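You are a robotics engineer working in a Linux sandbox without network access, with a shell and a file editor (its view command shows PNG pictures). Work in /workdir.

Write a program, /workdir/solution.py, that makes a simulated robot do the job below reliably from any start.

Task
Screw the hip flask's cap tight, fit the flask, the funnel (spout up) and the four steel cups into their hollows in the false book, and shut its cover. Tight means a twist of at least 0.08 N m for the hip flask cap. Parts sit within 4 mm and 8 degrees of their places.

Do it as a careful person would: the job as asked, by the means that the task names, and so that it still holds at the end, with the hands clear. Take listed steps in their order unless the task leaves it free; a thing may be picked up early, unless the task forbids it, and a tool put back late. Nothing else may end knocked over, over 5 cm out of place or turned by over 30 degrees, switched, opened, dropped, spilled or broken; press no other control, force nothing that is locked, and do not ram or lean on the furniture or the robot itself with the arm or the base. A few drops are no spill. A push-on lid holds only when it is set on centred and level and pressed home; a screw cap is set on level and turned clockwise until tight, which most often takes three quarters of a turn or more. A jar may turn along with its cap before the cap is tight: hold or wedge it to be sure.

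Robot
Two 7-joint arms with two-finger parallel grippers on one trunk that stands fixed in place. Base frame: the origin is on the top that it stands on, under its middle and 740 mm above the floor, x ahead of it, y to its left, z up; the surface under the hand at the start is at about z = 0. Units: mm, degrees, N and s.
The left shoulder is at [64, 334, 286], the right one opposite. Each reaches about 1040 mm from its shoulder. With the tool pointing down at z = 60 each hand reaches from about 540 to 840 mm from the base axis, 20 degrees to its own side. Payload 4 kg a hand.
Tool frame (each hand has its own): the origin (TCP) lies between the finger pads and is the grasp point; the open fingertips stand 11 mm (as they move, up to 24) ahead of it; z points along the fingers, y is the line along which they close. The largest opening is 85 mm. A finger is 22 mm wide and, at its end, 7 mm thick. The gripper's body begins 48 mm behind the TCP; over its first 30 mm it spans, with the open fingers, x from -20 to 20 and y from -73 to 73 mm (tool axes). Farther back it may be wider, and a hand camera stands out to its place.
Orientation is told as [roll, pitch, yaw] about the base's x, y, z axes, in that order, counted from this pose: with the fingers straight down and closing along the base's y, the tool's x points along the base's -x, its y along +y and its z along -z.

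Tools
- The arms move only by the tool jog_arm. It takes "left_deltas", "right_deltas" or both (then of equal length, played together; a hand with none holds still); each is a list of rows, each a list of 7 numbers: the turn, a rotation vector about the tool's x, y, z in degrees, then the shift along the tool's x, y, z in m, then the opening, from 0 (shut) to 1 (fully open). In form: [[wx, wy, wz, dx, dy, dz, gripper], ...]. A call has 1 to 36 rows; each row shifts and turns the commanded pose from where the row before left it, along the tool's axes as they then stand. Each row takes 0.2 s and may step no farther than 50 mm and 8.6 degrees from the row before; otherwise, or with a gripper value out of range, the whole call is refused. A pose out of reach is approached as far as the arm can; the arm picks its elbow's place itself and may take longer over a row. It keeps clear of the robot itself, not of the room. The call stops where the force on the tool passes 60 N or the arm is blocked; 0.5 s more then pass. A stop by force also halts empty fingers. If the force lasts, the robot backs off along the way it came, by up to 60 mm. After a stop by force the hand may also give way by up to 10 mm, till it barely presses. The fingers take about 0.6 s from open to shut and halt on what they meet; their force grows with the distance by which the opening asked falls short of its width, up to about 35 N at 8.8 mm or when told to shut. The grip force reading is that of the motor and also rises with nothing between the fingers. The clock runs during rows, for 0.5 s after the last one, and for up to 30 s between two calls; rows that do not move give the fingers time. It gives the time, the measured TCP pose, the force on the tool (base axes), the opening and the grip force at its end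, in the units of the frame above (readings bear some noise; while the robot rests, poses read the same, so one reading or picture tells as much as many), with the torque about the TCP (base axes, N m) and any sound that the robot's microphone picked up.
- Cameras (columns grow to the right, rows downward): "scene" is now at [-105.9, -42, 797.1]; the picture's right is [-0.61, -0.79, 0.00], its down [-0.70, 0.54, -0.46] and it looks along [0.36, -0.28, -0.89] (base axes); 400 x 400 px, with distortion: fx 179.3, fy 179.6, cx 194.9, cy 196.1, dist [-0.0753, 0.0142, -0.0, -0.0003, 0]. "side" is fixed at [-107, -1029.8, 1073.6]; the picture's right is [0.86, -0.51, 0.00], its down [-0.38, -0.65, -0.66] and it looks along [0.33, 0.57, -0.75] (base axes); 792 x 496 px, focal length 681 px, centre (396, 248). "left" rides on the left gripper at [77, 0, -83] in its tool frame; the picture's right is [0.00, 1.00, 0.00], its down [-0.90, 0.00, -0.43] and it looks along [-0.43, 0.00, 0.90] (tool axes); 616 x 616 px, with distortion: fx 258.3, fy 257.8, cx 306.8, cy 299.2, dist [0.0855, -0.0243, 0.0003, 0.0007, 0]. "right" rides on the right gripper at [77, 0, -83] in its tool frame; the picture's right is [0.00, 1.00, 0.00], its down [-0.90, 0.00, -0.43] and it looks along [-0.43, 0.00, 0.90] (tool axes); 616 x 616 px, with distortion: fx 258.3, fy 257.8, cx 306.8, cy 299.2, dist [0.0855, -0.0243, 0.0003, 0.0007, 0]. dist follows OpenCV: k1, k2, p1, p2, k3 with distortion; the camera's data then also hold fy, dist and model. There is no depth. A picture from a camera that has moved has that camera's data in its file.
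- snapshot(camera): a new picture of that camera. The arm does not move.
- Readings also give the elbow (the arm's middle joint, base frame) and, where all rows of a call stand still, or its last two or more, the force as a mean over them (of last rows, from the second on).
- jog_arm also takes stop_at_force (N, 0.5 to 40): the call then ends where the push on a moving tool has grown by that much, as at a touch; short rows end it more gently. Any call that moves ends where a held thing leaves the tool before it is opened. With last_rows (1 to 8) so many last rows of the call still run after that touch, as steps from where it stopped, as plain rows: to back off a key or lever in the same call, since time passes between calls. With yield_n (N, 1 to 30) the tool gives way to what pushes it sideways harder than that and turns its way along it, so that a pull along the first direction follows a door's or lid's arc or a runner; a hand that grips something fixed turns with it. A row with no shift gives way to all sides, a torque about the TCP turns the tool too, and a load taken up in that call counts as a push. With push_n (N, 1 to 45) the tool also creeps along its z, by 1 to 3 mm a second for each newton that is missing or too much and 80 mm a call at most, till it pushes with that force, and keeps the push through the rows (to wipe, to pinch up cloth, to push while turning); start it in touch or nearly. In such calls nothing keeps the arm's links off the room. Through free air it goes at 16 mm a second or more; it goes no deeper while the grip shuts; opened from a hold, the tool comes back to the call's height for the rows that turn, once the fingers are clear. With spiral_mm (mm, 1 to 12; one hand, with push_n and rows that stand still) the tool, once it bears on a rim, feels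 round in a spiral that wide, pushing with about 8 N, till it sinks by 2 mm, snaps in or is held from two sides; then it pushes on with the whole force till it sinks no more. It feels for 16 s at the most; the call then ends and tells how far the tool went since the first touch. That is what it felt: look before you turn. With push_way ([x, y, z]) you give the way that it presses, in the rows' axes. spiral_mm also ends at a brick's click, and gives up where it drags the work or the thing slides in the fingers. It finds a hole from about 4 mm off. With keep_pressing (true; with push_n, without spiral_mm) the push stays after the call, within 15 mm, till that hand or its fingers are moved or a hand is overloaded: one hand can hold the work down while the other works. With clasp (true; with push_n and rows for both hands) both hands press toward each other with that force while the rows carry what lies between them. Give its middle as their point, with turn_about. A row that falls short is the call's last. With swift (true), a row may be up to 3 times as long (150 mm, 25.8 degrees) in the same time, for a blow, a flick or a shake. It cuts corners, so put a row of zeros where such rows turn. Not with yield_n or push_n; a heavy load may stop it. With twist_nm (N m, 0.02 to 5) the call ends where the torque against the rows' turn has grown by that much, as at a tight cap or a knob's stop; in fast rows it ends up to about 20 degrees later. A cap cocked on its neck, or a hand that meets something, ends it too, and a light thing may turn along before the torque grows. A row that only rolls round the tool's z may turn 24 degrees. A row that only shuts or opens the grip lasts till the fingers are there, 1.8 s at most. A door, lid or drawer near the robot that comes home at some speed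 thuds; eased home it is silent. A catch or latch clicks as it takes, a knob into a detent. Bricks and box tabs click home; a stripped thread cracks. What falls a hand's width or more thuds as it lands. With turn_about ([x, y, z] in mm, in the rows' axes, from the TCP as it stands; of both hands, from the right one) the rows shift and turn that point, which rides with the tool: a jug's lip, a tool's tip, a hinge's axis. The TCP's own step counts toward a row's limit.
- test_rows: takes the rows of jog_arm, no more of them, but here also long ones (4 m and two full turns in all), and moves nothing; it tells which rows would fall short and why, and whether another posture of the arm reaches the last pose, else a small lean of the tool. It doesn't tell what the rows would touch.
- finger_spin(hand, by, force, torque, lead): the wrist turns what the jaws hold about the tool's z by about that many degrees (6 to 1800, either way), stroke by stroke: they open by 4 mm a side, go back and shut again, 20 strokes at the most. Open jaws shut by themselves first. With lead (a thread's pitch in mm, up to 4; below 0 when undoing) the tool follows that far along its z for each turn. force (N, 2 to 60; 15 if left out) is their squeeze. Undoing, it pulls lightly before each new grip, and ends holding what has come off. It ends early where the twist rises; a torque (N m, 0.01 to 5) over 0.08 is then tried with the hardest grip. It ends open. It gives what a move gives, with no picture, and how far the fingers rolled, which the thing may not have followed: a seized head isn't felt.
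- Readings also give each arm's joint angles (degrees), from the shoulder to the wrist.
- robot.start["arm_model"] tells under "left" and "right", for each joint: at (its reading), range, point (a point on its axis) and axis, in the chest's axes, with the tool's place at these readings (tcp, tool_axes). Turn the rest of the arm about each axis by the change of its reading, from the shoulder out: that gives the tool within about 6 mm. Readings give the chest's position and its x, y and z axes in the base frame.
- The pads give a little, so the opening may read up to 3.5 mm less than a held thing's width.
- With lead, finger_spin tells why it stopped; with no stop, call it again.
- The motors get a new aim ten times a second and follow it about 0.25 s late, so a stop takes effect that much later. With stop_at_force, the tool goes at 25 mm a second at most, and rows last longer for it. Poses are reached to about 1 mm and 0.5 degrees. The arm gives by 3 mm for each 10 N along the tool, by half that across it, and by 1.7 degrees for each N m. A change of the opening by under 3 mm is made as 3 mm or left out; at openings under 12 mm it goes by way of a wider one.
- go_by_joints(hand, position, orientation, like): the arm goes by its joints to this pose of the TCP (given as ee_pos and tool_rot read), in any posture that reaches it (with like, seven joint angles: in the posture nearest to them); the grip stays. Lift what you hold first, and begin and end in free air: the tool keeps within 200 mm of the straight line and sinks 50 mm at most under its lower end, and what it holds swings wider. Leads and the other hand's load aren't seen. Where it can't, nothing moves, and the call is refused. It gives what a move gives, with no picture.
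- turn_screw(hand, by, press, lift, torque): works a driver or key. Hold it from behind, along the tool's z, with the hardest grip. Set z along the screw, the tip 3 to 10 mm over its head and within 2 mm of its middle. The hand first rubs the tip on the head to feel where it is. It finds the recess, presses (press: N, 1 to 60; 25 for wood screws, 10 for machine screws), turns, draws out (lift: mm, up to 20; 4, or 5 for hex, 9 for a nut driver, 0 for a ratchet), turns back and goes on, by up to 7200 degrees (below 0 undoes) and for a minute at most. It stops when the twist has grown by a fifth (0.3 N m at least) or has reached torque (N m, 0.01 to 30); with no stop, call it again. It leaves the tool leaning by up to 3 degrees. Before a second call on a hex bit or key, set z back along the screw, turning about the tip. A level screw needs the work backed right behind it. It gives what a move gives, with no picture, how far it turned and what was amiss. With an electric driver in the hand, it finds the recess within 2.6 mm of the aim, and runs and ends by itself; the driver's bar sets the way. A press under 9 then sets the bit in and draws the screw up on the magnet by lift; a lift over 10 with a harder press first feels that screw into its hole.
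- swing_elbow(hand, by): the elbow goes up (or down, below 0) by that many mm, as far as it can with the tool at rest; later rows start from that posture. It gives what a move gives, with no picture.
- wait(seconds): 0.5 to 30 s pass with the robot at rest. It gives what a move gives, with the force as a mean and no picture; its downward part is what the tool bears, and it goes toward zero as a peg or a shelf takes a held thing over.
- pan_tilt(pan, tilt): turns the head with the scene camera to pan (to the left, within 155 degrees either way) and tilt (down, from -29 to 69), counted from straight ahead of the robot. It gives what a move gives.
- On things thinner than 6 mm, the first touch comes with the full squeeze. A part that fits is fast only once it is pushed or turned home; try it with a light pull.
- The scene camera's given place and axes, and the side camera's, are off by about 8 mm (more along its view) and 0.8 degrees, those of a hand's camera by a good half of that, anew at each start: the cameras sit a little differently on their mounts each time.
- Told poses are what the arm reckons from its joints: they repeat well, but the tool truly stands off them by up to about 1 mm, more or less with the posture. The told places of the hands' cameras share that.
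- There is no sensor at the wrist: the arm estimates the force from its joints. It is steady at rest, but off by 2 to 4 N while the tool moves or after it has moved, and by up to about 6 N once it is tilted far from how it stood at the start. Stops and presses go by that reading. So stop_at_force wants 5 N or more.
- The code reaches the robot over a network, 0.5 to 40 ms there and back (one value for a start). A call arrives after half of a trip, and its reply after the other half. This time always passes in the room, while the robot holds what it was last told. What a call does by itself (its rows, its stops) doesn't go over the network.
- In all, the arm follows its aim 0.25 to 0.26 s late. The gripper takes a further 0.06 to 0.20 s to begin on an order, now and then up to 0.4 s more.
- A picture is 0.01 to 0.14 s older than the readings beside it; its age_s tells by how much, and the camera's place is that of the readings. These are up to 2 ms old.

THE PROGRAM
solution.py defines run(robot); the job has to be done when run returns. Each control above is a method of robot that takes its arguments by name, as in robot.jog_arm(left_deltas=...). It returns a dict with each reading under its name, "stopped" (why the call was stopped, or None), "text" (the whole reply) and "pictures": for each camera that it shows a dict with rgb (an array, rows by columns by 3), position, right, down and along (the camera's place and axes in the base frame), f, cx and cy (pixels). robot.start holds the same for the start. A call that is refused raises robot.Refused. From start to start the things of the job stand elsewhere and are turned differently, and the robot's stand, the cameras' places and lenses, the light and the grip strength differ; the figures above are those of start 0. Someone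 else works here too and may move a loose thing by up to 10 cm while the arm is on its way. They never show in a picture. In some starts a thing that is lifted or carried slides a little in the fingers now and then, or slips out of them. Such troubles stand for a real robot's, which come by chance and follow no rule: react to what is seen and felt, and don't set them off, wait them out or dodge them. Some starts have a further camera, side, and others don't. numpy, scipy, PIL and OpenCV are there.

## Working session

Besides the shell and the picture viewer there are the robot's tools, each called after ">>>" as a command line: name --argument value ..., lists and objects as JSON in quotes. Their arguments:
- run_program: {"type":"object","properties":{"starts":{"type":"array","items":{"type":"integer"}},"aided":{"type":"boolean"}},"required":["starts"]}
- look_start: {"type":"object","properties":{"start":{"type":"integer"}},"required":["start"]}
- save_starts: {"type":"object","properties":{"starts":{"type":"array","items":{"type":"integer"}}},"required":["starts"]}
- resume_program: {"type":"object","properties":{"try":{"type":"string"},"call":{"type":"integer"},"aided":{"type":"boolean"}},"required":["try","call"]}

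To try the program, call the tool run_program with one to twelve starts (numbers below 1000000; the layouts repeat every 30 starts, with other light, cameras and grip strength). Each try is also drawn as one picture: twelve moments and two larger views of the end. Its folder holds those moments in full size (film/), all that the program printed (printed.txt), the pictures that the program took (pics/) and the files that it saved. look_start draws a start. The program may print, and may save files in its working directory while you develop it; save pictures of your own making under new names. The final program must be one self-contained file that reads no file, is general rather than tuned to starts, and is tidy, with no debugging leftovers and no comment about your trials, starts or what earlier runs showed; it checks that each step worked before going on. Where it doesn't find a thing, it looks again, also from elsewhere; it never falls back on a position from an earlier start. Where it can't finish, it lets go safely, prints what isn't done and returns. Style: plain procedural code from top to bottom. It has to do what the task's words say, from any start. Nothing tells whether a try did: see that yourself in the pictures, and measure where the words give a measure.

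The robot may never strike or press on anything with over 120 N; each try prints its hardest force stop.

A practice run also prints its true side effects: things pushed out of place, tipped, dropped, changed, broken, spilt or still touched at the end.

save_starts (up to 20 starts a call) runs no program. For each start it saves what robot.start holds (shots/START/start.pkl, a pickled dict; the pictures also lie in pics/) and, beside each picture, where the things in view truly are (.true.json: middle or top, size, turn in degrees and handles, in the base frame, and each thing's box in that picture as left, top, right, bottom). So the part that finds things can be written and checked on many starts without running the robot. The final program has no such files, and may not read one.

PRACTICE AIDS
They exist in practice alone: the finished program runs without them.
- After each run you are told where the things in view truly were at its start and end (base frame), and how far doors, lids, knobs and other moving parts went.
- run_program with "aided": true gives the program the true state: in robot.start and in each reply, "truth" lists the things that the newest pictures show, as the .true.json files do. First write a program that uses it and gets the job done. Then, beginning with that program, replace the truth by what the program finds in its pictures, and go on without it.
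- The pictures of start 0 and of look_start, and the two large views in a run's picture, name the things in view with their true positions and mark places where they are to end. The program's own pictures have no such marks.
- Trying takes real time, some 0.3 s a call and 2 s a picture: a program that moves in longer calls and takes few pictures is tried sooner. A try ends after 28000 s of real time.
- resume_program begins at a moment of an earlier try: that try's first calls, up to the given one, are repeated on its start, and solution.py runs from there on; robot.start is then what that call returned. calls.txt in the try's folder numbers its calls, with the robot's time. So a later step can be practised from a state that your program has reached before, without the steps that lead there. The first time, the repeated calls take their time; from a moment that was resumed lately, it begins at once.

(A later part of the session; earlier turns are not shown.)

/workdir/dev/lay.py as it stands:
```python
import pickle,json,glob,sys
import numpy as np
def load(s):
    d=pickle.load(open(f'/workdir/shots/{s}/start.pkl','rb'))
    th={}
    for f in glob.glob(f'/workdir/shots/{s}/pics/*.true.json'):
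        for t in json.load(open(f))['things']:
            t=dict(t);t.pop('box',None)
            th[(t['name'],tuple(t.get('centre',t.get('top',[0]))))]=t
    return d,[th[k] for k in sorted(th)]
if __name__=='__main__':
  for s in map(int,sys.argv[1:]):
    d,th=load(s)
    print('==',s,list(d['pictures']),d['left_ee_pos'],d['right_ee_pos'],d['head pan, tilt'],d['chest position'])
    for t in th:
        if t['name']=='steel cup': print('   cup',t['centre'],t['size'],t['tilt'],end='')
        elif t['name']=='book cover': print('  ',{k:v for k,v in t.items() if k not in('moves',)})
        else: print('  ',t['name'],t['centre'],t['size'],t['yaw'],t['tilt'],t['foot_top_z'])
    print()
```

```bash
cd /workdir && cat src/75_cover.py src/80_cap.py src/85_pack.py src/90_run.py
```

```text
# ---------------------------------------------------------------- the cover

FORK_OPENING = 40.0


def other_cover_angle():
    """The cover stays put wide open, and by the friction of its hinge also upright."""
    return COVER_UPRIGHT if W.cover > 120 else COVER_OPEN


def fork_poses(start, end, place, heading, swivel, steepness, flip):
    """Tool poses in which the open fingers, astride an edge of the cover, swing it from one angle to another.

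    The edge's place and outward heading are in the cover's frame. The finger on the cover's lower side bears it.
    """
    angle = np.linspace(start, end, int(abs(end - start) / 4) + 2)
    bearing = np.interp(angle, (74, 88) if end < start else (97, 112), (1, -1))
    angle, bearing = np.r_[start, angle, end], np.r_[0.3 * bearing[0] * (start > 120), bearing, bearing[-1] * (end < 20)]
    lean = np.interp(angle, (3.5, 90, 90 + 1300 / steepness), (52, 28 - steepness, -steepness))
    swivel = swivel - 0.45 * heading * np.sin(np.radians(angle))
    depth = np.interp(angle, (3.5, 5, 8, 12), (5, 6, 10, 14)) - 9 * np.abs(np.sin(np.radians(swivel)))
    edge = cover_frame(angle) @ shift(*place) @ turn("z", heading) @ turn("y", -lean)
    tips = edge @ shift(-depth, 0, bearing * (FORK_OPENING / 2 - 2)) @ turn("z", swivel)
    poses = tips @ pointing((0, 0, 0), (-1, 0, 0), (0, 0, flip)) @ shift(z=-fingertip(FORK_OPENING))
    if end < 20:
        poses[-1] = frame(9 * (W.book @ turn("z", heading))[:3, 0]) @ poses[-1]
    return np.array([poses[0] @ shift(z=-45), *poses, poses[-1] @ shift(z=-45)])


def plan_swing(end):
    """Ways to swing the cover to an angle, as (cost, hand, poses, first posture), the best first."""
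    edges = [((COVER_WIDTH, y), 0) for y in (-85, -40, 40, 85)] + [((155, 122 * side), 90 * side) for side in (-1, 1)]
    plans = []
    for hand in OTHER:
        bodies = obstacles(hand, cover=False, other_arm=False)
        for (place, heading), swivel, steepness, flip in product(edges, (-40, -20, 0, 20, 40), (28, 42), (-1, 1)):
            poses = fork_poses(W.cover, end, place, heading, swivel, steepness, flip)
            joints, able = follow(hand, poses)
            if able:
                room = clearance(hand, joints, FORK_OPENING, [body for body in bodies if body.name != "book"]).min()
                cost = effort(joints_now(hand), joints[0]) + 3 * strain(joints).max() + (abs(swivel) + 3 * steepness) / 10 + abs(heading) / 45
                if room > 4:
                    plans.append((cost + 40 / room + change_cost(hand), hand, poses, joints[0]))
    return sorted(plans, key=lambda plan: plan[0])


def cover_angle(views):
    """The angle at which the cover's red border fits the pictures best, and the share of it that does."""
    points, inward = polygon_edge([(40, -122), (COVER_WIDTH, -122), (COVER_WIDTH, 122), (40, 122)], 0, 6)
    points, inward = points[inward[:, 0] < 0.5], inward[inward[:, 0] < 0.5]
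    angles = np.arange(0, COVER_OPEN + 0.1, 0.25)
    border, ahead, outside = (apply(cover_frame(angles), points + 1.5 * inward + step) for step in (0, np.cross(UP, inward), -inward))
    found, count = 0, 12
    for view in views:
        red = cv2.GaussianBlur(view.colour @ np.float32([0, -1, 2]), (0, 0), 0.7)
        red = np.clip((red - np.median(red[view.blind == 0])) / 0.15 - 1, 0, 1)
        pixels, normals = edge_normals(view, border, ahead - border, outside - border)
        beside = pixels + normals * (2 + 5 * view.focal[0] / length(border - eye(view)))[..., None]
        shows = in_sight(view, border, [body for body in view.screens if body.name not in ("book", "cover")])
        shows &= np.abs(unit(apply(inverse(cover_frame(angles)), eye(view))[:, ::2])[:, 1:]) > 0.15
        found, count = found + np.sum((sample(red, pixels) - sample(red, beside)) * shows, 1), count + shows.sum(1)
    return angles[np.argmax(found / count)], np.max(found / count)


def check_cover(hand):
    """Measure the angle at which the cover now stands."""
    views, face = [], cover_frame(W.cover)[:3, 2] * (1 if W.cover < 80 else -1)
    for _ in range(4):
        views.append(look_at(hand, apply(cover_frame(W.cover), (110, 0, 0)) + 6 * face, 280, views, face=face))
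        angle, share = cover_angle(views)
        if share > 0.4 and (len(views) > 1 or abs(angle - W.cover) < 5):
            W.cover, W.cover_known = angle, True
            return
    raise Trouble("the cover is not to be seen")


def swing_cover(end):
    for _, hand, poses, first in plan_swing(end)[:10]:
        use(hand)
        set_opening(hand, FORK_OPENING)
        if try_travel(hand, first) and robot_accepts(hand, poses[1:]):
            W.cover_known = False
            move(hand, poses[1:3], 12)
            move(hand, poses[3:-4], 14)
            W.cover = end
            move(hand, poses[-4:-1], 3, rest=1)
            move(hand, poses[-1:], 20)
            return check_cover(hand)
    if end > 20 or W.cover < 120:
        raise Trouble("no hand can swing the cover")
    swing_cover(COVER_UPRIGHT)
    return swing_cover(end)


def press_cover(hand, force):
    """Press the cover home with the shut fingers. Gives the height at which they found it."""
    y, yaw, tilt = combinations((0, -60, 60), np.arange(0, 360, 30), (0, -15, 15, -30, 30))
    poses = W.book @ shift(60, y, 95) @ hand_down(yaw, tilt) @ shift(z=-fingertip(0))
    poses = poses[follow(hand, shift(z=[0, -50])[None] @ poses[:, None])[1]]
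    set_opening(hand, 0)
    joints, costs = posture_costs(hand, poses)
    pose = poses[go_to_best(hand, joints, costs + angle_between(poses[:, :3, 2], -UP) / 4, "over the cover")]
    jog(hand, [shift(z=-46 - 0.35 * force) @ pose], 4, stop_at_force=force)
    height = apply(tool_pose(hand), [(x, 0, fingertip(0)) for x in (-11, 11)])[:, 2].min()
    move(hand, [pose], 12)
    return height


def shut_cover():
    if W.cover > 20:
        swing_cover(COVER_AJAR)
    hand = nearest_hand()
    use(hand)
    for force in (10, 40):
        if press_cover(hand, force) < HINGE[2] + 4.5:
            W.cover, W.shut = 0.0, True
            return
    raise Trouble("the cover does not shut")


# ---------------------------------------------------------------- the cap

def the(kind):
    """The nearest thing of a kind that is not packed yet, searching for it if need be."""
    if kind in missing() or W.clutter or W.last_seen is not None:
        search(nearest_hand(), W.last_seen)
        W.last_seen = None
    loose = [thing for thing in W.things if thing.kind == kind and thing.hollow is None]
    if not loose:
        raise Trouble(f"a {kind} is nowhere to be seen")
    return min(loose, key=lambda thing: min([way[0] for way in ways_to_take(thing)], default=np.inf)) if loose[1:] else loose[0]


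def ready_cap(cap):
    """Move the cap, if need be, to where a hand can take it from straight above. Gives that hand."""
    for _ in range(5):
        ways = ways_to_take(cap)
        square = [way for way in ways if way[2].packs and way[0] < 25]
        if square:
            return min(square, key=lambda way: way[0])[1]
        if min([way[0] for way in ways], default=np.inf) > 20 and W.cover > 120 and distance_to(book_solids()[-1], cap.pose[:3, 3]) < 150:
            swing_cover(COVER_UPRIGHT)
            continue
        hands = [hand for hand in W.calibrated if W.held[hand] is None or W.held[hand] is cap]
        onward = [(0 if grip.packs else 30, hand, grip) for hand in hands for grip in grips_for("cap") if grip.tilt in (0, 60)]
        plan = best_move(cap, ways, *relay_poses(cap, onward))
        if np.isinf(plan.cost):
            break
        make_move(cap, plan)
    raise Trouble("there is no way to take the cap")


def turning_poses(hand, axis, tool):
    """The tool's pose turned clockwise about the z axis of a frame, from one end of the wrist's roll to the other."""
    poses = axis @ turn("z", np.arange(0, 360, 8)) @ inverse(axis) @ tool
    roll = solve(hand, poses)[:, 5]
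    return poses[np.argsort(roll)][np.abs(np.sort(roll)) < 155]


def rest_of_turn(hand, poses):
    return poses[np.argmin(length(step_between(W.aim[hand], poses))):]


def room_to_turn(hand, place, bodies):
    """The clearance of a hand that turns the cap of a flask standing at a place; below 0 if it is out of reach."""
    poses = turning_poses(hand, frame(place), frame(place + CAP_SEAT * UP) @ grips_for("cap")[0].pose)[::3]
    joints = solve(hand, np.vstack([poses, shift(z=75) @ poses]))
    return clearance(hand, joints, 30, bodies).min() if in_range(joints).all() and strain(joints).min() < 0.7 else -1.0


def stand_flask(hand, flask):
    """Stand the flask, unless it already stands so, where the hand can turn above it and it can turn along."""
    bodies = obstacles(hand, [flask], other_arm=False)
    free = min(distance_to(body, flask.pose[:3, 3] + z * UP) for body in bodies for z in (3, 35, 90))
    if flask.grip is None and flask.pose[2, 2] > 0.99 and free > 33 and room_to_turn(hand, flask.pose[:3, 3], bodies) > 10:
        return
    spots = np.array([spot for spot in free_spots(flask, 70) if room_to_turn(hand, spot, bodies) > 20])
    if not len(spots):
        raise Trouble("there is no room to cap the flask")
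    spots = spots[np.argsort(length(spots - flask.pose[:3, 3]))[:30]]
    carry(flask, (frame(spots)[:, None] @ turn("z", np.arange(0, 180, 20))).reshape(-1, 4, 4))


def flask_below(flask, view, reach):
    """The pose of the standing flask in a picture taken from over its neck, however it is turned."""
    place = flask.pose[:3, 3] * (1, 1, 0)
    pose, score = fit_resting("flask", 0, place, [view], screens_near(place, [view], [flask]), reach)
    if score < 0.28:
        lose(flask, "does not stand where it did")
    return min(spun("flask", pose), key=lambda like: length(step_between(flask.pose, like)))


def set_cap_on(hand, flask, cap):
    """Fetch the cap and set it level on the neck, with the wrist wound back."""
    if cap.grip is None:
        ways = [way for way in ways_to_take(cap) if way[2].packs and way[1] == hand]
        if not ways:
            raise Trouble("the cap cannot be taken from above")
        take(hand, cap, *min(ways, key=lambda way: way[0])[2:4])
        lift(hand)
    over = frame(apply(flask.pose, (NECK_TOP + 35) * UP))
    travel(hand, solve(hand, turning_poses(hand, over, over @ cap.first_grip)[0]))
    spin = turn("z", np.degrees(np.arctan2(cap.pose[1, 0], cap.pose[0, 0])))
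    for height in (10, 3):
        flask.pose = flask_below(flask, check_held(hand), 9)
        if not W.grip[hand].packs:
            raise Trouble("the cap has slid in the fingers")
        settle(hand, frame(apply(flask.pose, (NECK_TOP + height) * UP)) @ spin @ cap.grip)
    jog(hand, [shift(z=-12) @ W.aim[hand]], 1.5, stop_at_force=7)


def start_cap():
    """Set the cap on the standing flask and give it its first turn. It has caught if the flask can be lifted by it."""
    flask, cap = the("flask"), the("cap")
    hand = ready_cap(cap)
    stand_flask(hand, flask)
    set_cap_on(hand, flask, cap)
    move(hand, rest_of_turn(hand, turning_poses(hand, frame(cap.pose[:3, 3]), W.aim[hand])), push_n=6)
    W.aim[hand] = tool_pose(hand)
    flask.pose = flask_below(flask, look(hand), 6)
    hanging = inverse(tool_pose(hand)) @ flask.pose
    move(hand, shift(z=[3, 10, 30, 60]) @ W.aim[hand] @ turn("z", [0, 0, 0, -30]), 10, rest=1)
    view = look(hand)
    bodies = screens_near(flask.pose[:3, 3], [view], [flask, cap])
    left_behind, lifted = (refine("flask", pose, [view], bodies, pose, (1.5, 1.5, 1.5, 0, 0, 4))[1]
                           for pose in (flask.pose, view.tool @ hanging))
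    if lifted < left_behind:
        raise Trouble("the cap has not caught on the thread")
    W.things = [thing for thing in W.things if thing is not cap]
    W.parts = ["capped flask"] + PARTS[2:]
    flask.kind, flask.pose = "capped flask", view.tool @ hanging
    note_grip(hand, flask, grips_for(flask.kind)[0], inverse(hanging))


def meeting(hand, flask):
    """Where to hold the flask by its cap, as low as can be, for the other hand to grip its body: the pose and that grip."""
    helper, spots = OTHER[hand], table_cells(50, 0)
    spots = spots[(inland(spots) > 110) & (length((spots - W.shoulder[helper])[:, :2]) < 1020)]
    heights, yaws = combinations((12, 35, 70, 110, 160), np.arange(0, 360, 15))
    poses = (frame(spots)[:, None] @ shift(z=heights) @ turn("z", yaws)).reshape(-1, 4, 4)
    joints = solve(hand, poses @ flask.grip)
    poses = poses[in_range(joints) & (joints[:, 5] < 30) & (strain(joints) < 0.7)]
    holds = [new_grip(past(height, depth, tilt), tilt, width, yaw)
             for tilt, height in ((90, 45), (75, 38), (-90, 50), (-75, 50), (-60, 50)) for depth, width, yaw in ((5, 20, 0), (14, 58, 90))]
    bodies = {side: obstacles(side, [flask], other_arm=False) for side in OTHER}
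    costs, postures = map(np.array, zip(*[grip_costs(helper, flask.kind, poses, hold, bodies[helper], 24) for hold in holds]))
    costs += poses[:, 2, 3] / 12 + length(poses[:, :3, 3] - flask.pose[:3, 3]) / 100
    found = []
    for i, j in zip(*np.unravel_index(np.argsort(costs, None)[:min(np.isfinite(costs).sum(), 400)], costs.shape)):
        turning = solve(hand, poses[j] @ turn("z", -np.arange(0, 121, 20)) @ flask.grip)
        room = min(clearance(hand, turning, 18, arm_solids(helper, postures[i, j])[:7]).min(),
                   clearance(hand, turning, 18, bodies[hand], load_spheres(flask)).min())
        if room > 8:
            found.append((costs[i, j] + 100 / room, poses[j], holds[i]))
        if len(found) == 20:
            break
    if not found:
        raise Trouble("there is no place where both hands reach the flask")
    return min(found, key=lambda choice: choice[0])[1:]


def hold_body(hand, flask):
    """Bring the flask, which hangs by its cap from the hand, between the fingers of the other hand."""
    helper = OTHER[hand]
    pose, hold = meeting(hand, flask)
    W.shunned.append((helper, pose @ hold.pose))
    travel(hand, solve(hand, pose @ flask.grip))
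    check_held(hand)
    settle(hand, pose @ flask.grip)
    set_opening(helper, hold.width + 24)
    travel(helper, follow(helper, pose @ hold.pose @ shift(z=[0, -BACK_OFF]))[0][1])
    move(helper, [pose @ hold.pose], 6, rest=1, stop_at_force=12)
    settle(helper, pose @ hold.pose)
    if abs(set_opening(helper, hold.width - 10) - hold.width) > 4.5:
        let_go(helper, hold.width + 24)
        raise Trouble("the other hand has not got hold of the flask")
    return hold


def hand_over(hand, grip):
    """Note that what a hand held is now borne by the other one."""
    thing, W.held[hand] = W.held[hand], None
    note_grip(OTHER[hand], thing, grip, inverse(thing.pose) @ tool_pose(OTHER[hand]))


def tighten_cap():
    """Hold the flask's body in one hand and turn the cap with the other till the wrist feels that it is tight."""
    flask = the("capped flask")
    by_cap = grips_for(flask.kind)[0]
    hand = next((hand for hand in OTHER if W.held[hand] is flask and W.grip[hand].width == by_cap.width), None)
    if hand is None:
        hand = min(OTHER, key=lambda hand: length(W.shoulder[hand] - W.book[:3, 3]))
        stand_flask(hand, flask)
        take(hand, flask, by_cap, min(spun(flask.kind, flask.pose), key=lambda pose: abs(solve(hand, pose @ by_cap.pose)[5])))
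        lift(hand)
    helper, hold = OTHER[hand], hold_body(hand, flask)
    poses = turning_poses(hand, flask.pose, W.aim[hand])
    clear = clearance(hand, solve(hand, poses), 30, obstacles(hand, other_arm=False) + arm_solids(helper)[:7]) > 4
    runs = np.cumsum(~clear)
    poses = poses[clear & (runs == runs[-len(rest_of_turn(hand, poses))])]
    hand_over(hand, hold)
    turned, stroke = 0, rest_of_turn(hand, poses)
    while turned < 450:
        move(hand, shift(z=-PITCH * (turned + 8 * np.arange(len(stroke))).clip(0, 450) / 360) @ stroke)
        turned, stroke = turned + 8 * (len(stroke) - 1), poses
        if turned < 450:
            stroke = poses[-(470 - turned) // 8 - 1:]
            set_opening(hand, 30)
            move(hand, shift(z=-PITCH * turned / 360) @ stroke[::-1])
            set_opening(hand, 0)
    for torque in (0.2, 0.2, 0.15, 0.15, 0.1):
        why = take_reading(hand, W.robot.finger_spin(hand=hand, by=120, force=30, torque=torque, lead=PITCH))
        W.aim[hand], W.opening[hand] = tool_pose(hand), W.reading[hand + "_width"]
        if why and "torque asked for" in why:
            break
    else:
        raise Trouble("the cap does not get tight")
    if abs(W.reading[helper + "_width"] - hold.width) > 4.5:
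        lose(flask, "has slipped out of the fingers")
    W.tight = True
    settle(hand, shift(z=-PITCH * 1.2) @ rest_of_turn(hand, poses)[0])
    if abs(set_opening(hand, 0) - by_cap.width) > 4.5:
        raise Trouble("the cap is not between the fingers")
    hand_over(helper, by_cap)
    let_go(helper, hold.width + 24)
    check_held(hand)


# ---------------------------------------------------------------- packing

def hollows(kind):
    """The poses in the book's frame in which things of a kind are to lie."""
    if kind == "cup":
        return [shift(x, y, HOLLOW_FLOOR) for x, y in CUP_HOLLOWS]
    if kind == "funnel":
        return [shift(*FUNNEL_HOLLOW, HOLLOW_FLOOR)]
    return [shift(*FLASK_HOLLOW, HOLLOW_FLOOR) @ turn("z", 180) @ resting(kind, 90)]


def fit_packed(thing, views):
    """The pose of a thing that was set into its hollow, and whether the pictures show that it sits there."""
    seat = W.book @ thing.hollow
    axes = frame(apply(seat, MIDDLE[thing.kind] * UP))
    spread = (1.1, 1.1, 1.7, 3.9, 3.9, 1.5 * ("flask" in thing.kind))
    pose, score = refine(thing.kind, seat, views, screens_near(axes[:3, 3], views, [thing]), axes, spread, 0.006)
    off = length(apply(pose, MIDDLE[thing.kind] * UP) - axes[:3, 3])
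    return pose, score > 0.35 and off < 3.2 and angle_between(pose[:3, 2], seat[:3, 2]) < 6


def inspect_book():
    """Look into the book from three sides, to see that all that is packed sits in its hollow."""
    hand = nearest_hand()
    use(hand)
    views = close_views(hand, apply(W.book, (0, 0, 25)), 3, 220)
    for thing in [thing for thing in W.things if thing.hollow is not None]:
        thing.pose, sits = fit_packed(thing, views)
        if not sits:
            lose(thing, "does not sit in its hollow")


def pack(kind):
    """Fill all the hollows for a kind of thing."""
    while True:
        filled = [thing.hollow for thing in W.things if thing.hollow is not None]
        empty = [hollow for hollow in hollows(kind) if not any(length(hollow[:3, 3] - other[:3, 3]) < 20 for other in filled)]
        if not empty:
            return
        carry(the(kind), W.book @ np.array(empty), packing=True)


# ---------------------------------------------------------------- the job

def begin(robot):
    W.robot, W.reading = robot, robot.start
    W.shoulder = {"left": np.array([60, 330, 285.8]), "right": np.array([60, -330, 285.8])}
    W.head = np.array([-150.0, -20.0, 800.0])
    W.aim = {hand: tool_pose(hand) for hand in OTHER}
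    W.opening = {hand: FULL_OPENING for hand in OTHER}
    W.mount = {hand: np.eye(4) for hand in OTHER}
    W.held, W.grip, W.parked = (dict.fromkeys(OTHER) for _ in range(3))
    W.parts, W.things, W.walls, W.clutter = list(PARTS), [], [], []
    W.book_views, W.shunned, W.calibrated = [], [], set()
    W.book, W.cover, W.last_seen = None, COVER_OPEN, None
    W.table, W.cover_known, W.tight, W.shut, W.dice = None, True, False, False, np.random.default_rng(0)


def undone():
    """What is still to be done."""
    loose = missing() + [thing.kind for thing in W.things if thing.hollow is None]
    return (["the cap is not tight"] * (not W.tight) + [f"a {kind} is not in its hollow" for kind in loose if kind != "cap"]
            + ["the cover is not shut"] * (not W.shut))


def do_job():
    """Do what is still to be done, in the order of the task."""
    if W.table is None:
        find_workplace()
    if not W.cover_known:
        check_cover(nearest_hand())
    if "cap" in W.parts:
        start_cap()
    if not W.tight:
        tighten_cap()
    for kind in ("capped flask", "funnel", "cup"):
        pack(kind)
    if W.cover > 80:
        inspect_book()
    shut_cover()


def back_off():
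    """After trouble, bring the hands out into free air: an empty one back along its fingers, a laden one upward."""
    for hand in sorted(OTHER, key=lambda hand: W.held[hand] is not None):
        width = W.reading[hand + "_width"]
        if W.held[hand] is not None:
            jog(hand, [shift(z=np.clip(110 - W.aim[hand][2, 3], 0, LIFT)) @ W.aim[hand]], 12)
        elif W.aim[hand][2, 3] < 70 or clearance(hand, joints_now(hand)[None], width, obstacles(hand))[0] < 12:
            let_go(hand, width + 8)


def empty_hand(hand):
    """Set down on the table whatever a hand holds."""
    thing = W.held[hand]
    if thing is not None:
        plan = best_move(thing, ways_to_take(thing), relay_poses(thing, [(0, hand, held_grip(hand))])[0])
        if np.isinf(plan.cost):
            raise Trouble(f"there is nowhere to put the {thing.kind}")
        set_down(hand, plan.target, False)


def retire(hand):
    """Let go safely and take the hand away."""
    back_off()
    try:
        empty_hand(hand)
    except Trouble:
        if W.held[hand] is not None and inland(W.aim[hand][:3, 3]) > 40:
            jog(hand, [shift(z=-W.aim[hand][2, 3]) @ W.aim[hand]], 4, stop_at_force=6)
            let_go(hand, W.grip[hand].width + 9)
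    park(hand)


def run(robot):
    begin(robot)
    troubles, least_undone = [], len(undone())
    while undone() and len(troubles) < 16 and max(map(troubles.count, troubles), default=0) < 6:
        try:
            if troubles:
                back_off()
                for hand in OTHER if troubles.count(troubles[-1]) % 2 == 0 else ():
                    empty_hand(hand)
            do_job()
        except (Trouble, robot.Refused) as trouble:
            print(f"At {W.reading['time']:.0f} s: {trouble}.")
            troubles = troubles * (len(undone()) >= least_undone) + [str(trouble)]
            least_undone = min(least_undone, len(undone()))
    for hand in sorted(OTHER, key=lambda hand: W.held[hand] is not None) if W.table is not None else ():
        try:
            retire(hand)
        except (Trouble, robot.Refused) as trouble:
            print(f"At the end: {trouble}.")
    print("Not done: " + "; ".join(undone()) + "." if undone() else "The job is done.")
```

```bash
cd /workdir && cat dev/rec.py dev/off.py dev/sol_dev.py dev/ed.py dev/lg.sh dev/build.sh dev/fall.sh
```

```text
# dev wrapper: records every picture with readings, truth and program state
import copy,sys,pickle,time,traceback; sys.path.insert(0,'/workdir')
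import full
from full import *
np.set_printoptions(precision=1,suppress=True,linewidth=170)
CALLS=[];NC=[0];PICS=[];TRUTH={}
def yaw_of(T): return np.degrees(np.arctan2(T[1,0],T[0,0]))
class Spy:
    def __init__(s,r): s.r=r;s.start=r.start;s.Refused=r.Refused
    def __getattr__(s,n):
        def f(**k):
            NC[0]+=1
            try: o=getattr(s.r,n)(**k)
            except s.Refused as e: print('   REFUSED',n,e);raise
            if n=='test_rows' and 'fall short' in o['text']: log('TEST',len(list(k.values())[0]),o['text'][-200:].replace('\n',' '))
            if n in('go_by_joints','swing_elbow'): log(n,k['hand'],'->',o['time'])
            if 'left_elbow' in o:
                CALLS.append((NC[0],n,{a:b for a,b in o.items() if a not in('pictures','text','arm_model')},{h:W.held[h] and W.held[h].kind for h in OTHER}));slides(o)
            if n=='snapshot':
                d=dict(o['pictures'][k['camera']]);d['rgb']=cv2.imencode('.png',np.asarray(d['rgb']))[1]
                d.update(cam=k['camera'],truth=o.get('truth'),reading={a:b for a,b in W.reading.items() if a not in('pictures','truth','arm_model')},
                  book=W.book,cover=W.cover,tag=[f.name for f in traceback.extract_stack()[-6:-2]],things=[Record(**{**vars(t),'views':[]}) for t in W.things],held={h:[i for i,t in enumerate(W.things) if t is W.held[h]] for h in OTHER},mount=dict(W.mount),grips=copy.deepcopy(W.grip),call=NC[0],
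                  state=copy.deepcopy({a:b for a,b in vars(W).items() if a not in('robot','reading','things','held','book_views','truth')}))
                PICS.append(d);W.truth=o.get('truth')
            return o
        return f
def save():
    pickle.dump(CALLS,open('calls.pkl','wb'))
    pickle.dump((PICS,{k:getattr(W,k) for k in('mount','table','table_x','table_y','grain','walls','book') if hasattr(W,k)}),open('pics.pkl','wb'))
def guarded(main,robot):
    t=time.time()
    try: main(Spy(robot))
    except Exception: print(traceback.format_exc()[-900:])
    save();print('real',round(time.time()-t),'sim',W.reading['time'])
KIND={'hip flask':'flask','hip flask cap':'cap','small steel funnel':'funnel','steel cup':'cup'}
def true_thing(t):
    k=KIND[t['name']];half={'flask':53,'cap':7.5,'funnel':19,'cup':18.5}[k]
    T=turn('z',t['yaw'])@turn('x',t['tilt']);T=frame(t['centre'])@T@shift(z=-half)
    return new_thing(k,T)
def all_truth():
    D={}
    for p in PICS:
        for t in p['truth'] or []:
            if t['name'] in KIND: D[(t['name'],round(t['centre'][0]/10),round(t['centre'][1]/10))]=t
    return [true_thing(t) for t in D.values()]

def err(t):
    T=[x for x in (getattr(W,'truth',None) or []) if KIND.get(x['name'])==t.kind.split()[-1]]
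    if not T: return ''
    c=apply(t.pose,UP*{'flask':53,'cap':7.5,'funnel':19,'cup':18.5}[t.kind.split()[-1]]);x=min(T,key=lambda x:length(c-x['centre']))
    return f"err{c-x['centre']} tilt {angle_between(t.pose[:3,2],UP):.0f}/{x['tilt']}"
def extra(r): return {k:str(v).replace('stopped in row','row').replace('the force on the tool changed by as much as was asked','FORCE').split('; the commanded')[0] for k,v in r.items() if not k.startswith(('left_','right_','chest','head','text','truth','pictures','time','stopped in','arm_model','hardest','stops so')) and 'allow a turn' not in k and v}
def show(h,tag='',*a):
    r=W.reading;print(tag,r['time'],r[h+'_ee_pos'],'F',r[h+'_wrist_force'],'Tz',r[h+'_wrist_torque'][2],'w',r[h+'_width'],extra(r) or '',*a)
LOG=[]
def log(*a): LOG.append(' '.join(map(str,(W.reading['time'],)+a)));open('log.txt','a').write(LOG[-1]+'\n')
SCORES=[]
def hook(name,after):
    f=getattr(full,name)
    def g(*a,**k):
        t=time.time()
        try: r=f(*a,**k)
        except Trouble as e: log(name,'TROUBLE',e,np.round(SCORES[-2:],2).tolist());raise
        m=after(r,*a,**k)
        if m is not None: log(name,m,f'({time.time()-t:.0f}s)' if time.time()-t>2 else '')
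        return r
    setattr(full,name,g);globals()[name]=g
hook('refine',lambda r,*a,**k:SCORES.append(r[1]))
hook('check_resting',lambda r,h,t:f"{t.kind} {np.round(SCORES[-2:],2).tolist()} {err(t)}")
hook('check_held',lambda r,h:f"{SCORES[-1]:.2f} w{W.reading[h+'_width']} {step_between(W.held[h].grip,W.grip[h].pose)[[0,1,2,4]]} {err(W.held[h])} pic{len(PICS)-1}")
hook('plan_carry',lambda r,t,*a,**k:f"{t.kind} {np.int32(t.pose[:3,3])} {r.hand} tilt {r.grip.tilt} w{r.grip.width} cost {r.cost:.0f} cover {r.cover:.0f} final {r.final} to {np.int32(r.target[:3,3])}")
hook('identify',lambda r,p,v,c:f"{np.int32(p[:2])} {r[0].kind} {angle_between(r[0].pose[:3,2],UP):.0f} {r[1]:.2f} n{len(r[0].views)}" if r[0] and r[1]>.36 else None)
hook('take',lambda r,h,t,g,p:f"{h} {t.kind} tilt {g.tilt} w{W.reading[h+'_width']} f{W.reading[h+'_finger_force']}")
hook('take_reading',lambda r,h,rep:f"{h} {rep[h+'_ee_pos']} {extra(rep)}" if extra(rep) else None)
hook('search',lambda r,*a:f"missing {missing()} pics {len(PICS)}")
hook('swing_cover',lambda r,e:f"{r} {e}")
hook('refit_camera',lambda r,h:f"{h} {step_between(np.eye(4),W.mount[h])}")
hook('meeting',lambda r,*a:f"{np.int32(r[0][:3,3])} tilt {r[1].tilt} w{r[1].width}")
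hook('detour',lambda r,a,b,m:f"{'NOWAY' if r is None else len(r)} {a} {b}")

hook('cover_angle',lambda r,v:f"{r[0]} {r[1]:.2f}")
hook('press_cover',lambda r,h,f:f"{r:.1f}")
hook('fit_packed',lambda r,t,v:f"{t.kind} {SCORES[-1]:.2f} {step_between(W.book@t.hollow,r[0])} {r[1]} {err(new_thing(t.kind,r[0]))}")
hook('back_off',lambda r:'')
hook('tighten_cap',lambda r:str([(t['centre'][2],t['yaw']) for t in W.truth or [] if 'flask' in t['name']]))
hook('set_cap_on',lambda r,h,f,c:f"z{c.pose[2,3]:.1f} "+str([(t['centre'][2],t['yaw']) for t in W.truth or [] if 'flask' in t['name']]))
hook('fit_held',lambda r,*a:SCORES.append(r[1]))
def checkpoint(name):
    for v in W.book_views+[v for t in W.things for v in t.views]: v.fields.clear()
    pickle.dump({k:v for k,v in vars(W).items() if k!='robot'},open(f'/workdir/dev/ck_{name}.pkl','wb'));print('CHECKPOINT',name,NC[0])
def restore(name,robot):
    vars(W).update(pickle.load(open(f'/workdir/dev/ck_{name}.pkl','rb')));W.robot=robot
hook('start_cap',lambda r:f"{np.round(SCORES[-2:],2).tolist()}")
hook('set_down',lambda r,h,t,b:f"{h} {np.int32(t[:3,3])}")

REL={}
def slides(o):
    for h in OTHER:
        t=W.held[h]
        if t is None or o[h+'_finger_force']<8: REL.pop(h,None);continue
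        T=frame(o[h+'_ee_pos'],Rotation.from_euler('xyz',o[h+'_tool_rot'],degrees=True).as_matrix())@hand_down()
        X=[x for x in o.get('truth') or [] if KIND.get(x['name'])==t.kind.split()[-1]]
        if not X: continue
        x=min(X,key=lambda x:length(T[:3,3]-x['centre']));r=np.r_[apply(inverse(T),x['centre']),x['tilt']-angle_between((T@inverse(t.first_grip))[:3,2],UP)]
        if h in REL and (length(r[:3]-REL[h][:3])>2.5 or abs(r[3]-REL[h][3])>4): log('SLIDE',t.kind,r-REL[h],'down',-T[2,:3],'w',o[h+'_width'])
        REL[h]=r
def revive(run,idx,robot):
    d=pickle.load(open(f'/workdir/runs/{run}/pics.pkl','rb'))[0][idx]
    full.begin(Record(start=d['reading']));vars(W).update(d['state']);W.robot=robot;W.things=d['things']
    W.held={h:(W.things[d['held'][h][0]] if d['held'][h] else None) for h in OTHER}
import sys,pickle,time,glob; sys.path.insert(0,'/workdir')
import full
from full import *
from lay import load
np.set_printoptions(precision=1,suppress=True,linewidth=170)
def init(r):
    W.reading=r;W.mount={h:np.eye(4) for h in OTHER}
    W.shoulder={'left':np.array([60,330,285.8]),'right':np.array([60,-330,285.8])};W.head=np.array([-150,-20,800.])
    W.aim={h:tool_pose(h) for h in OTHER};W.opening={h:85. for h in OTHER};W.held={h:None for h in OTHER}
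    W.things=[];W.walls=[];W.clutter=[];W.cover=150.;W.book=None
def tile(ims,cols,name):
    H=max(i.shape[0] for i in ims);Wd=max(i.shape[1] for i in ims)
    ims=[np.pad(i,((0,H-i.shape[0]),(0,Wd-i.shape[1]),(0,0))) for i in ims]
    while len(ims)%cols: ims.append(ims[0]*0)
    cv2.imwrite(f'/workdir/v/{name}.png',np.vstack([np.hstack(ims[i:i+cols]) for i in range(0,len(ims),cols)]))
def yaw_of(T): return np.degrees(np.arctan2(T[1,0],T[0,0]))
def loadrun(path,upto=None):
    if not path.startswith('/'): path=glob.glob(f'/workdir/runs/{path}')[0]
    P,S=pickle.load(open(path+'/pics.pkl','rb'));init(P[0]['reading']);W.__dict__.update(S);V=[]
    mount=W.mount
    for d in P[:upto]:
        d['rgb']=cv2.imdecode(d['rgb'],1);W.reading=d['reading'];W.cover=d['cover'];W.book=d['book'];W.things=d['things'] if isinstance(d['things'],list) else [];W.mount=d.get('mount',mount)
        v=make_view(d['cam'],d);v.truth=d['truth'];v.tag=d['tag'];v.reading=d['reading'];v.d=d;v.book=d['book'];V.append(v)
    W.views=V;W.book=S['book'] if upto is None else W.book;return V
def small(v,n=300): return cv2.resize(v.rgb[...,::-1],(n,n),interpolation=cv2.INTER_AREA)
KIND={'hip flask':'flask','hip flask cap':'cap','small steel funnel':'funnel','steel cup':'cup'}
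def truths(V):
    D={}
    for v in V:
        for t in v.truth or []:
            if t['name'] in KIND: D[(t['name'],round(t['centre'][0]/10),round(t['centre'][1]/10))]=t
    return list(D.values())
def crop(v,kind,pose,n=200,half=None,draw=True):
    c=apply(pose,MIDDLE[kind]*UP);p=project(v,c);half=half or (70 if 'flask' in kind else 35)
    r=half*v.focal[0]/max(apply(inverse(camera(v)),c)[2],50);s=n/2/r
    M=np.array([[s,0,n/2-s*p[0]],[0,s,n/2-s*p[1]]]);im=cv2.warpAffine(v.rgb[...,::-1].copy(),M,(n,n),flags=cv2.INTER_CUBIC)
    if draw:
        pts=apply(pose,outline(kind,apply(inverse(pose),eye(v)))[0]);ok=in_sight(v,pts,v.screens)
        for q,o in zip(project(v,pts)@M[:,:2].T+M[:,2],ok): cv2.circle(im,np.clip(q*16,-9999,99999).round().astype(int).tolist(),16,(0,255,0) if o else (0,0,255),-1,cv2.LINE_AA,4)
    return im
def recal(V):
    h=V[0].name;U=[v for v in V if v.name==h and fit_book([v],W.book,(4,3))[1]>120];W.book=fit_book(U,W.book,(4,3,2,2),h)[0]
def state(run,idx):
    d=pickle.load(open(f'/workdir/runs/{run}/pics.pkl','rb'))[0][idx]
    full.begin(Record(start=d['reading']));vars(W).update(d['state']);W.things=d['things']
    W.held={h:(W.things[d['held'][h][0]] if d['held'][h] else None) for h in OTHER}
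def calls(run): return pickle.load(open(f'/workdir/runs/{run}/calls.pkl','rb'))
import sys; sys.path.insert(0,'/workdir/dev')
from rec import *
def run(robot): guarded(full.run,robot)
def sub(p,a,b):
    p='/workdir/src/'+p if '/' not in p else p;s=open(p).read();assert a in s,(p,a);open(p,'w').write(s.replace(a,b))
def cut(p,a,b,new):
    p='/workdir/src/'+p if '/' not in p else p;s=open(p).read();i=s.index(a);j=s.index(b,i) if b else len(s);open(p,'w').write(s[:i]+new+s[j:])
# lg.sh RUN from to
awk -v a=${2:-0} -v b=${3:-9999} '$1>=a && $1<=b' /workdir/runs/$1/log.txt | grep -v "identify\|refit_cam" | sed "s/take_reading //; s/check_//; s/{'stopped': //; s/(right hand): //; s/(left hand): //; s/  */ /g; s/capped flask/G/; s/plan_carry/PLAN/" | cut -c1-${4:-190}
cd /workdir; cat src/*.py > full.py; python3 -c "import ast;ast.parse(open('/workdir/full.py').read())"
cd /workdir/dev; export OMP_NUM_THREADS=1 OPENBLAS_NUM_THREADS=1; rm -f log.txt; (python3 f1.py 0 >/tmp/a 2>&1 & python3 f1.py 1 >/tmp/b 2>&1; wait); sort -n /tmp/a /tmp/b
```

```bash
cd /workdir && cat dev/fake.py dev/f1.py dev/pv.py; ls runs/029_start0
```

```text
# kinematic stand-in for the robot, to exercise the planners on all layouts
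import off,os,rec
from rec import *
from off import load
from lay import load
class Fake:
    class Refused(Exception): pass
    def __init__(s,d): s.start=d;s.r={k:v for k,v in d.items() if k!='pictures'};s.r['stopped']=None;s.T={};s.q={}
    def jog_arm(s,**k):
        h='left' if 'left_deltas' in k else 'right';T=s.T.get(h,tool_pose(h));q=s.q.get(h,solve(h,T))
        for r in k[h+'_deltas']:
            assert length(np.array(r[:3]))<=8.6 and length(np.array(r[3:6]))<=.05 and 0<=r[6]<=1,r
            T=T@nudge(np.r_[np.array(r[3:6])*1000,r[:3]]);q=solve(h,T,q[3])
        s.put(h,T,q,len(k[h+'_deltas'])*.2+.5);s.r[h+'_width']=max(r[6]*85,getattr(s,'w',{}).get(h,0));return s.r
    def put(s,h,T,q,dt):
        s.T[h],s.q[h]=T,q;s.r=dict(s.r);s.r['time']=round(s.r['time']+dt,1)
        s.r.update({h+'_ee_pos':T[:3,3].copy(),h+'_tool_rot':Rotation.from_matrix((T@inverse(hand_down()))[:3,:3]).as_euler('xyz',degrees=True),h+'_joint angles':JOINT_SIGNS[h]*np.insert(q,2,0),h+'_elbow':elbow_frame(h,q)[:3,3]})
    def go_by_joints(s,hand,like,**k):
        log('BYJOINTS');q=np.delete(JOINT_SIGNS[hand]*like,2);s.put(hand,forward(hand,q),q,8);return s.r
    def test_rows(s,**k): return {'text':''}
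HID={16:[('cup',265,-557),('funnel',191,-469)]}
exec(open('/workdir/dev/hid.py').read()) if os.path.exists('/workdir/dev/hid.py') else 0
def setup(s):
    d,th=load(s);begin(Fake(d));f=f'/workdir/shots/{s}/wp.pkl'
    if not os.path.exists(f): find_workplace();pickle.dump({k:getattr(W,k) for k in('table','table_x','table_y','grain','walls')},open(f,'wb'))
    W.__dict__.update(pickle.load(open(f,'rb')));b=[t for t in th if t['name']=='false book'][0];W.book=shift(*b['centre'][:2])@turn('z',b['yaw'])
    W.things=[true_thing(t) for t in th if t['name'] in KIND]+[new_thing(k,shift(x,y)) for k,x,y in HID.get(s,[])]
    for i,k in enumerate(missing()): W.things.append(new_thing(k,W.book@shift(-170,-40+80*i)))
    W.robot.w={}
def cal(h):
    V=[]
    for _ in range(3): V.append(look_at(h,apply(W.book,(0,0,25)),270,V))
    W.calibrated.add(h)
full.calibrate=cal
full.look=lambda h:Record(name=h,tool=tool_pose(h),told=tool_pose(h)@frame(CAMERA_PLACE))
full.check_resting=lambda h,t,*a:None;full.check_held=lambda h:None;full.fit_book=lambda v,b,*a:(b,0,0)
_take,_let=full.take,full.let_go
def tk(h,t,g,p,*a): W.robot.w[h]=g.width;return _take(h,t,g,p,*a)
def lg(h,o): W.robot.w[h]=0;return _let(h,o)
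full.take,full.let_go=tk,lg
from fake import *
full.screens_near=lambda p,v,*a:{id(v[0]):[]};full.refine=lambda k,p,*a:(p,1)
full.print=lambda *a:0;full.flask_below=lambda f,*a:f.pose
_m=full.meeting
def mt(h,f):
    r=_m(h,f);W.robot.w[OTHER[h]]=r[1].width;return r
full.meeting=mt
for s in (map(int,sys.argv[2:]) if sys.argv[2:] else range(int(sys.argv[1]),30,2)):
    LOG.clear();t=time.time();res='ok'
    try:
        setup(s);use(min(OTHER,key=lambda h:length(W.shoulder[h]-W.book[:3,3])));flask,cap=the('flask'),the('cap')
        h=ready_cap(cap)
        stand_flask(h,flask);set_cap_on(h,flask,cap);W.things=[x for x in W.things if x is not cap];W.parts=['capped flask']+PARTS[2:];flask.kind='capped flask'
        flask.pose=flask.pose@turn('z',s*37);W.held[h]=flask;flask.grip=inverse(flask.pose)@tool_pose(h);lift(h)
        hold=full.hold_body(h,flask);full.let_go(OTHER[h],hold.width+24)
        for k in('capped flask','funnel','cup'): pack(k)
        full.swing_cover(COVER_AJAR)
    except Trouble as e: res='FAIL '+str(e)+' '+str([f.name for f in traceback.extract_tb(e.__traceback__) if f.name!='g'][1:])
    o=[]
    for l in LOG:
        w=l.split()
        if w[1]=='take' and w[2]!='TROUBLE': o.append(w[2][0].upper()+{'flask':'F','capped':'G','cap':'c','funnel':'N','cup':'u'}[w[3]]+w[w.index('tilt')+1])
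        if w[1]=='meeting' and w[2]!='TROUBLE': o.append('M'+w[w.index('tilt')-1]+w[w.index('tilt')+1]+w[w.index('tilt')+2])
        if w[1]=='swing_cover': o.append('cov'+w[2][0]+w[3])
        if w[1]=='detour': o.append('~'+w[2])
        if w[1]=='BYJOINTS' or 'NONE' in w: o.append(w[1])
    print(s,f"{W.reading['time']:.0f}s cpu{time.time()-t:.0f}",' '.join(o),res,flush=True)
    if sys.argv[1]=='v': print('\n'.join(LOG))
# pv.py RUN idx... : pictures with the believed outlines
from off import *
V=loadrun(sys.argv[1]);ims=[]
for i in map(int,sys.argv[2:]):
    v=V[i];W.mount=v.d['mount'];im=v.rgb[...,::-1].copy()
    for t in v.d['things']:
        p=apply(t.pose,outline(t.kind,apply(inverse(t.pose),eye(v)))[0])
        for q,o in zip(project(v,p),in_sight(v,p,v.screens)): cv2.circle(im,np.clip(q*16,-9999,99999).round().astype(int).tolist(),14,(0,255,0) if o else (0,0,255),-1,cv2.LINE_AA,4)
    cv2.putText(im,f'{i} {v.tag[-3:-1]}',(5,20),0,.6,(255,0,0),2)
    n=616 if len(sys.argv)<5 else 420;ims.append(cv2.resize(im,(n,n),interpolation=cv2.INTER_AREA))
tile(ims,min(3,len(ims)),'a')
calls.pkl
calls.txt
film
film.png
log.txt
pics
pics.pkl
printed.txt
solution.py
```

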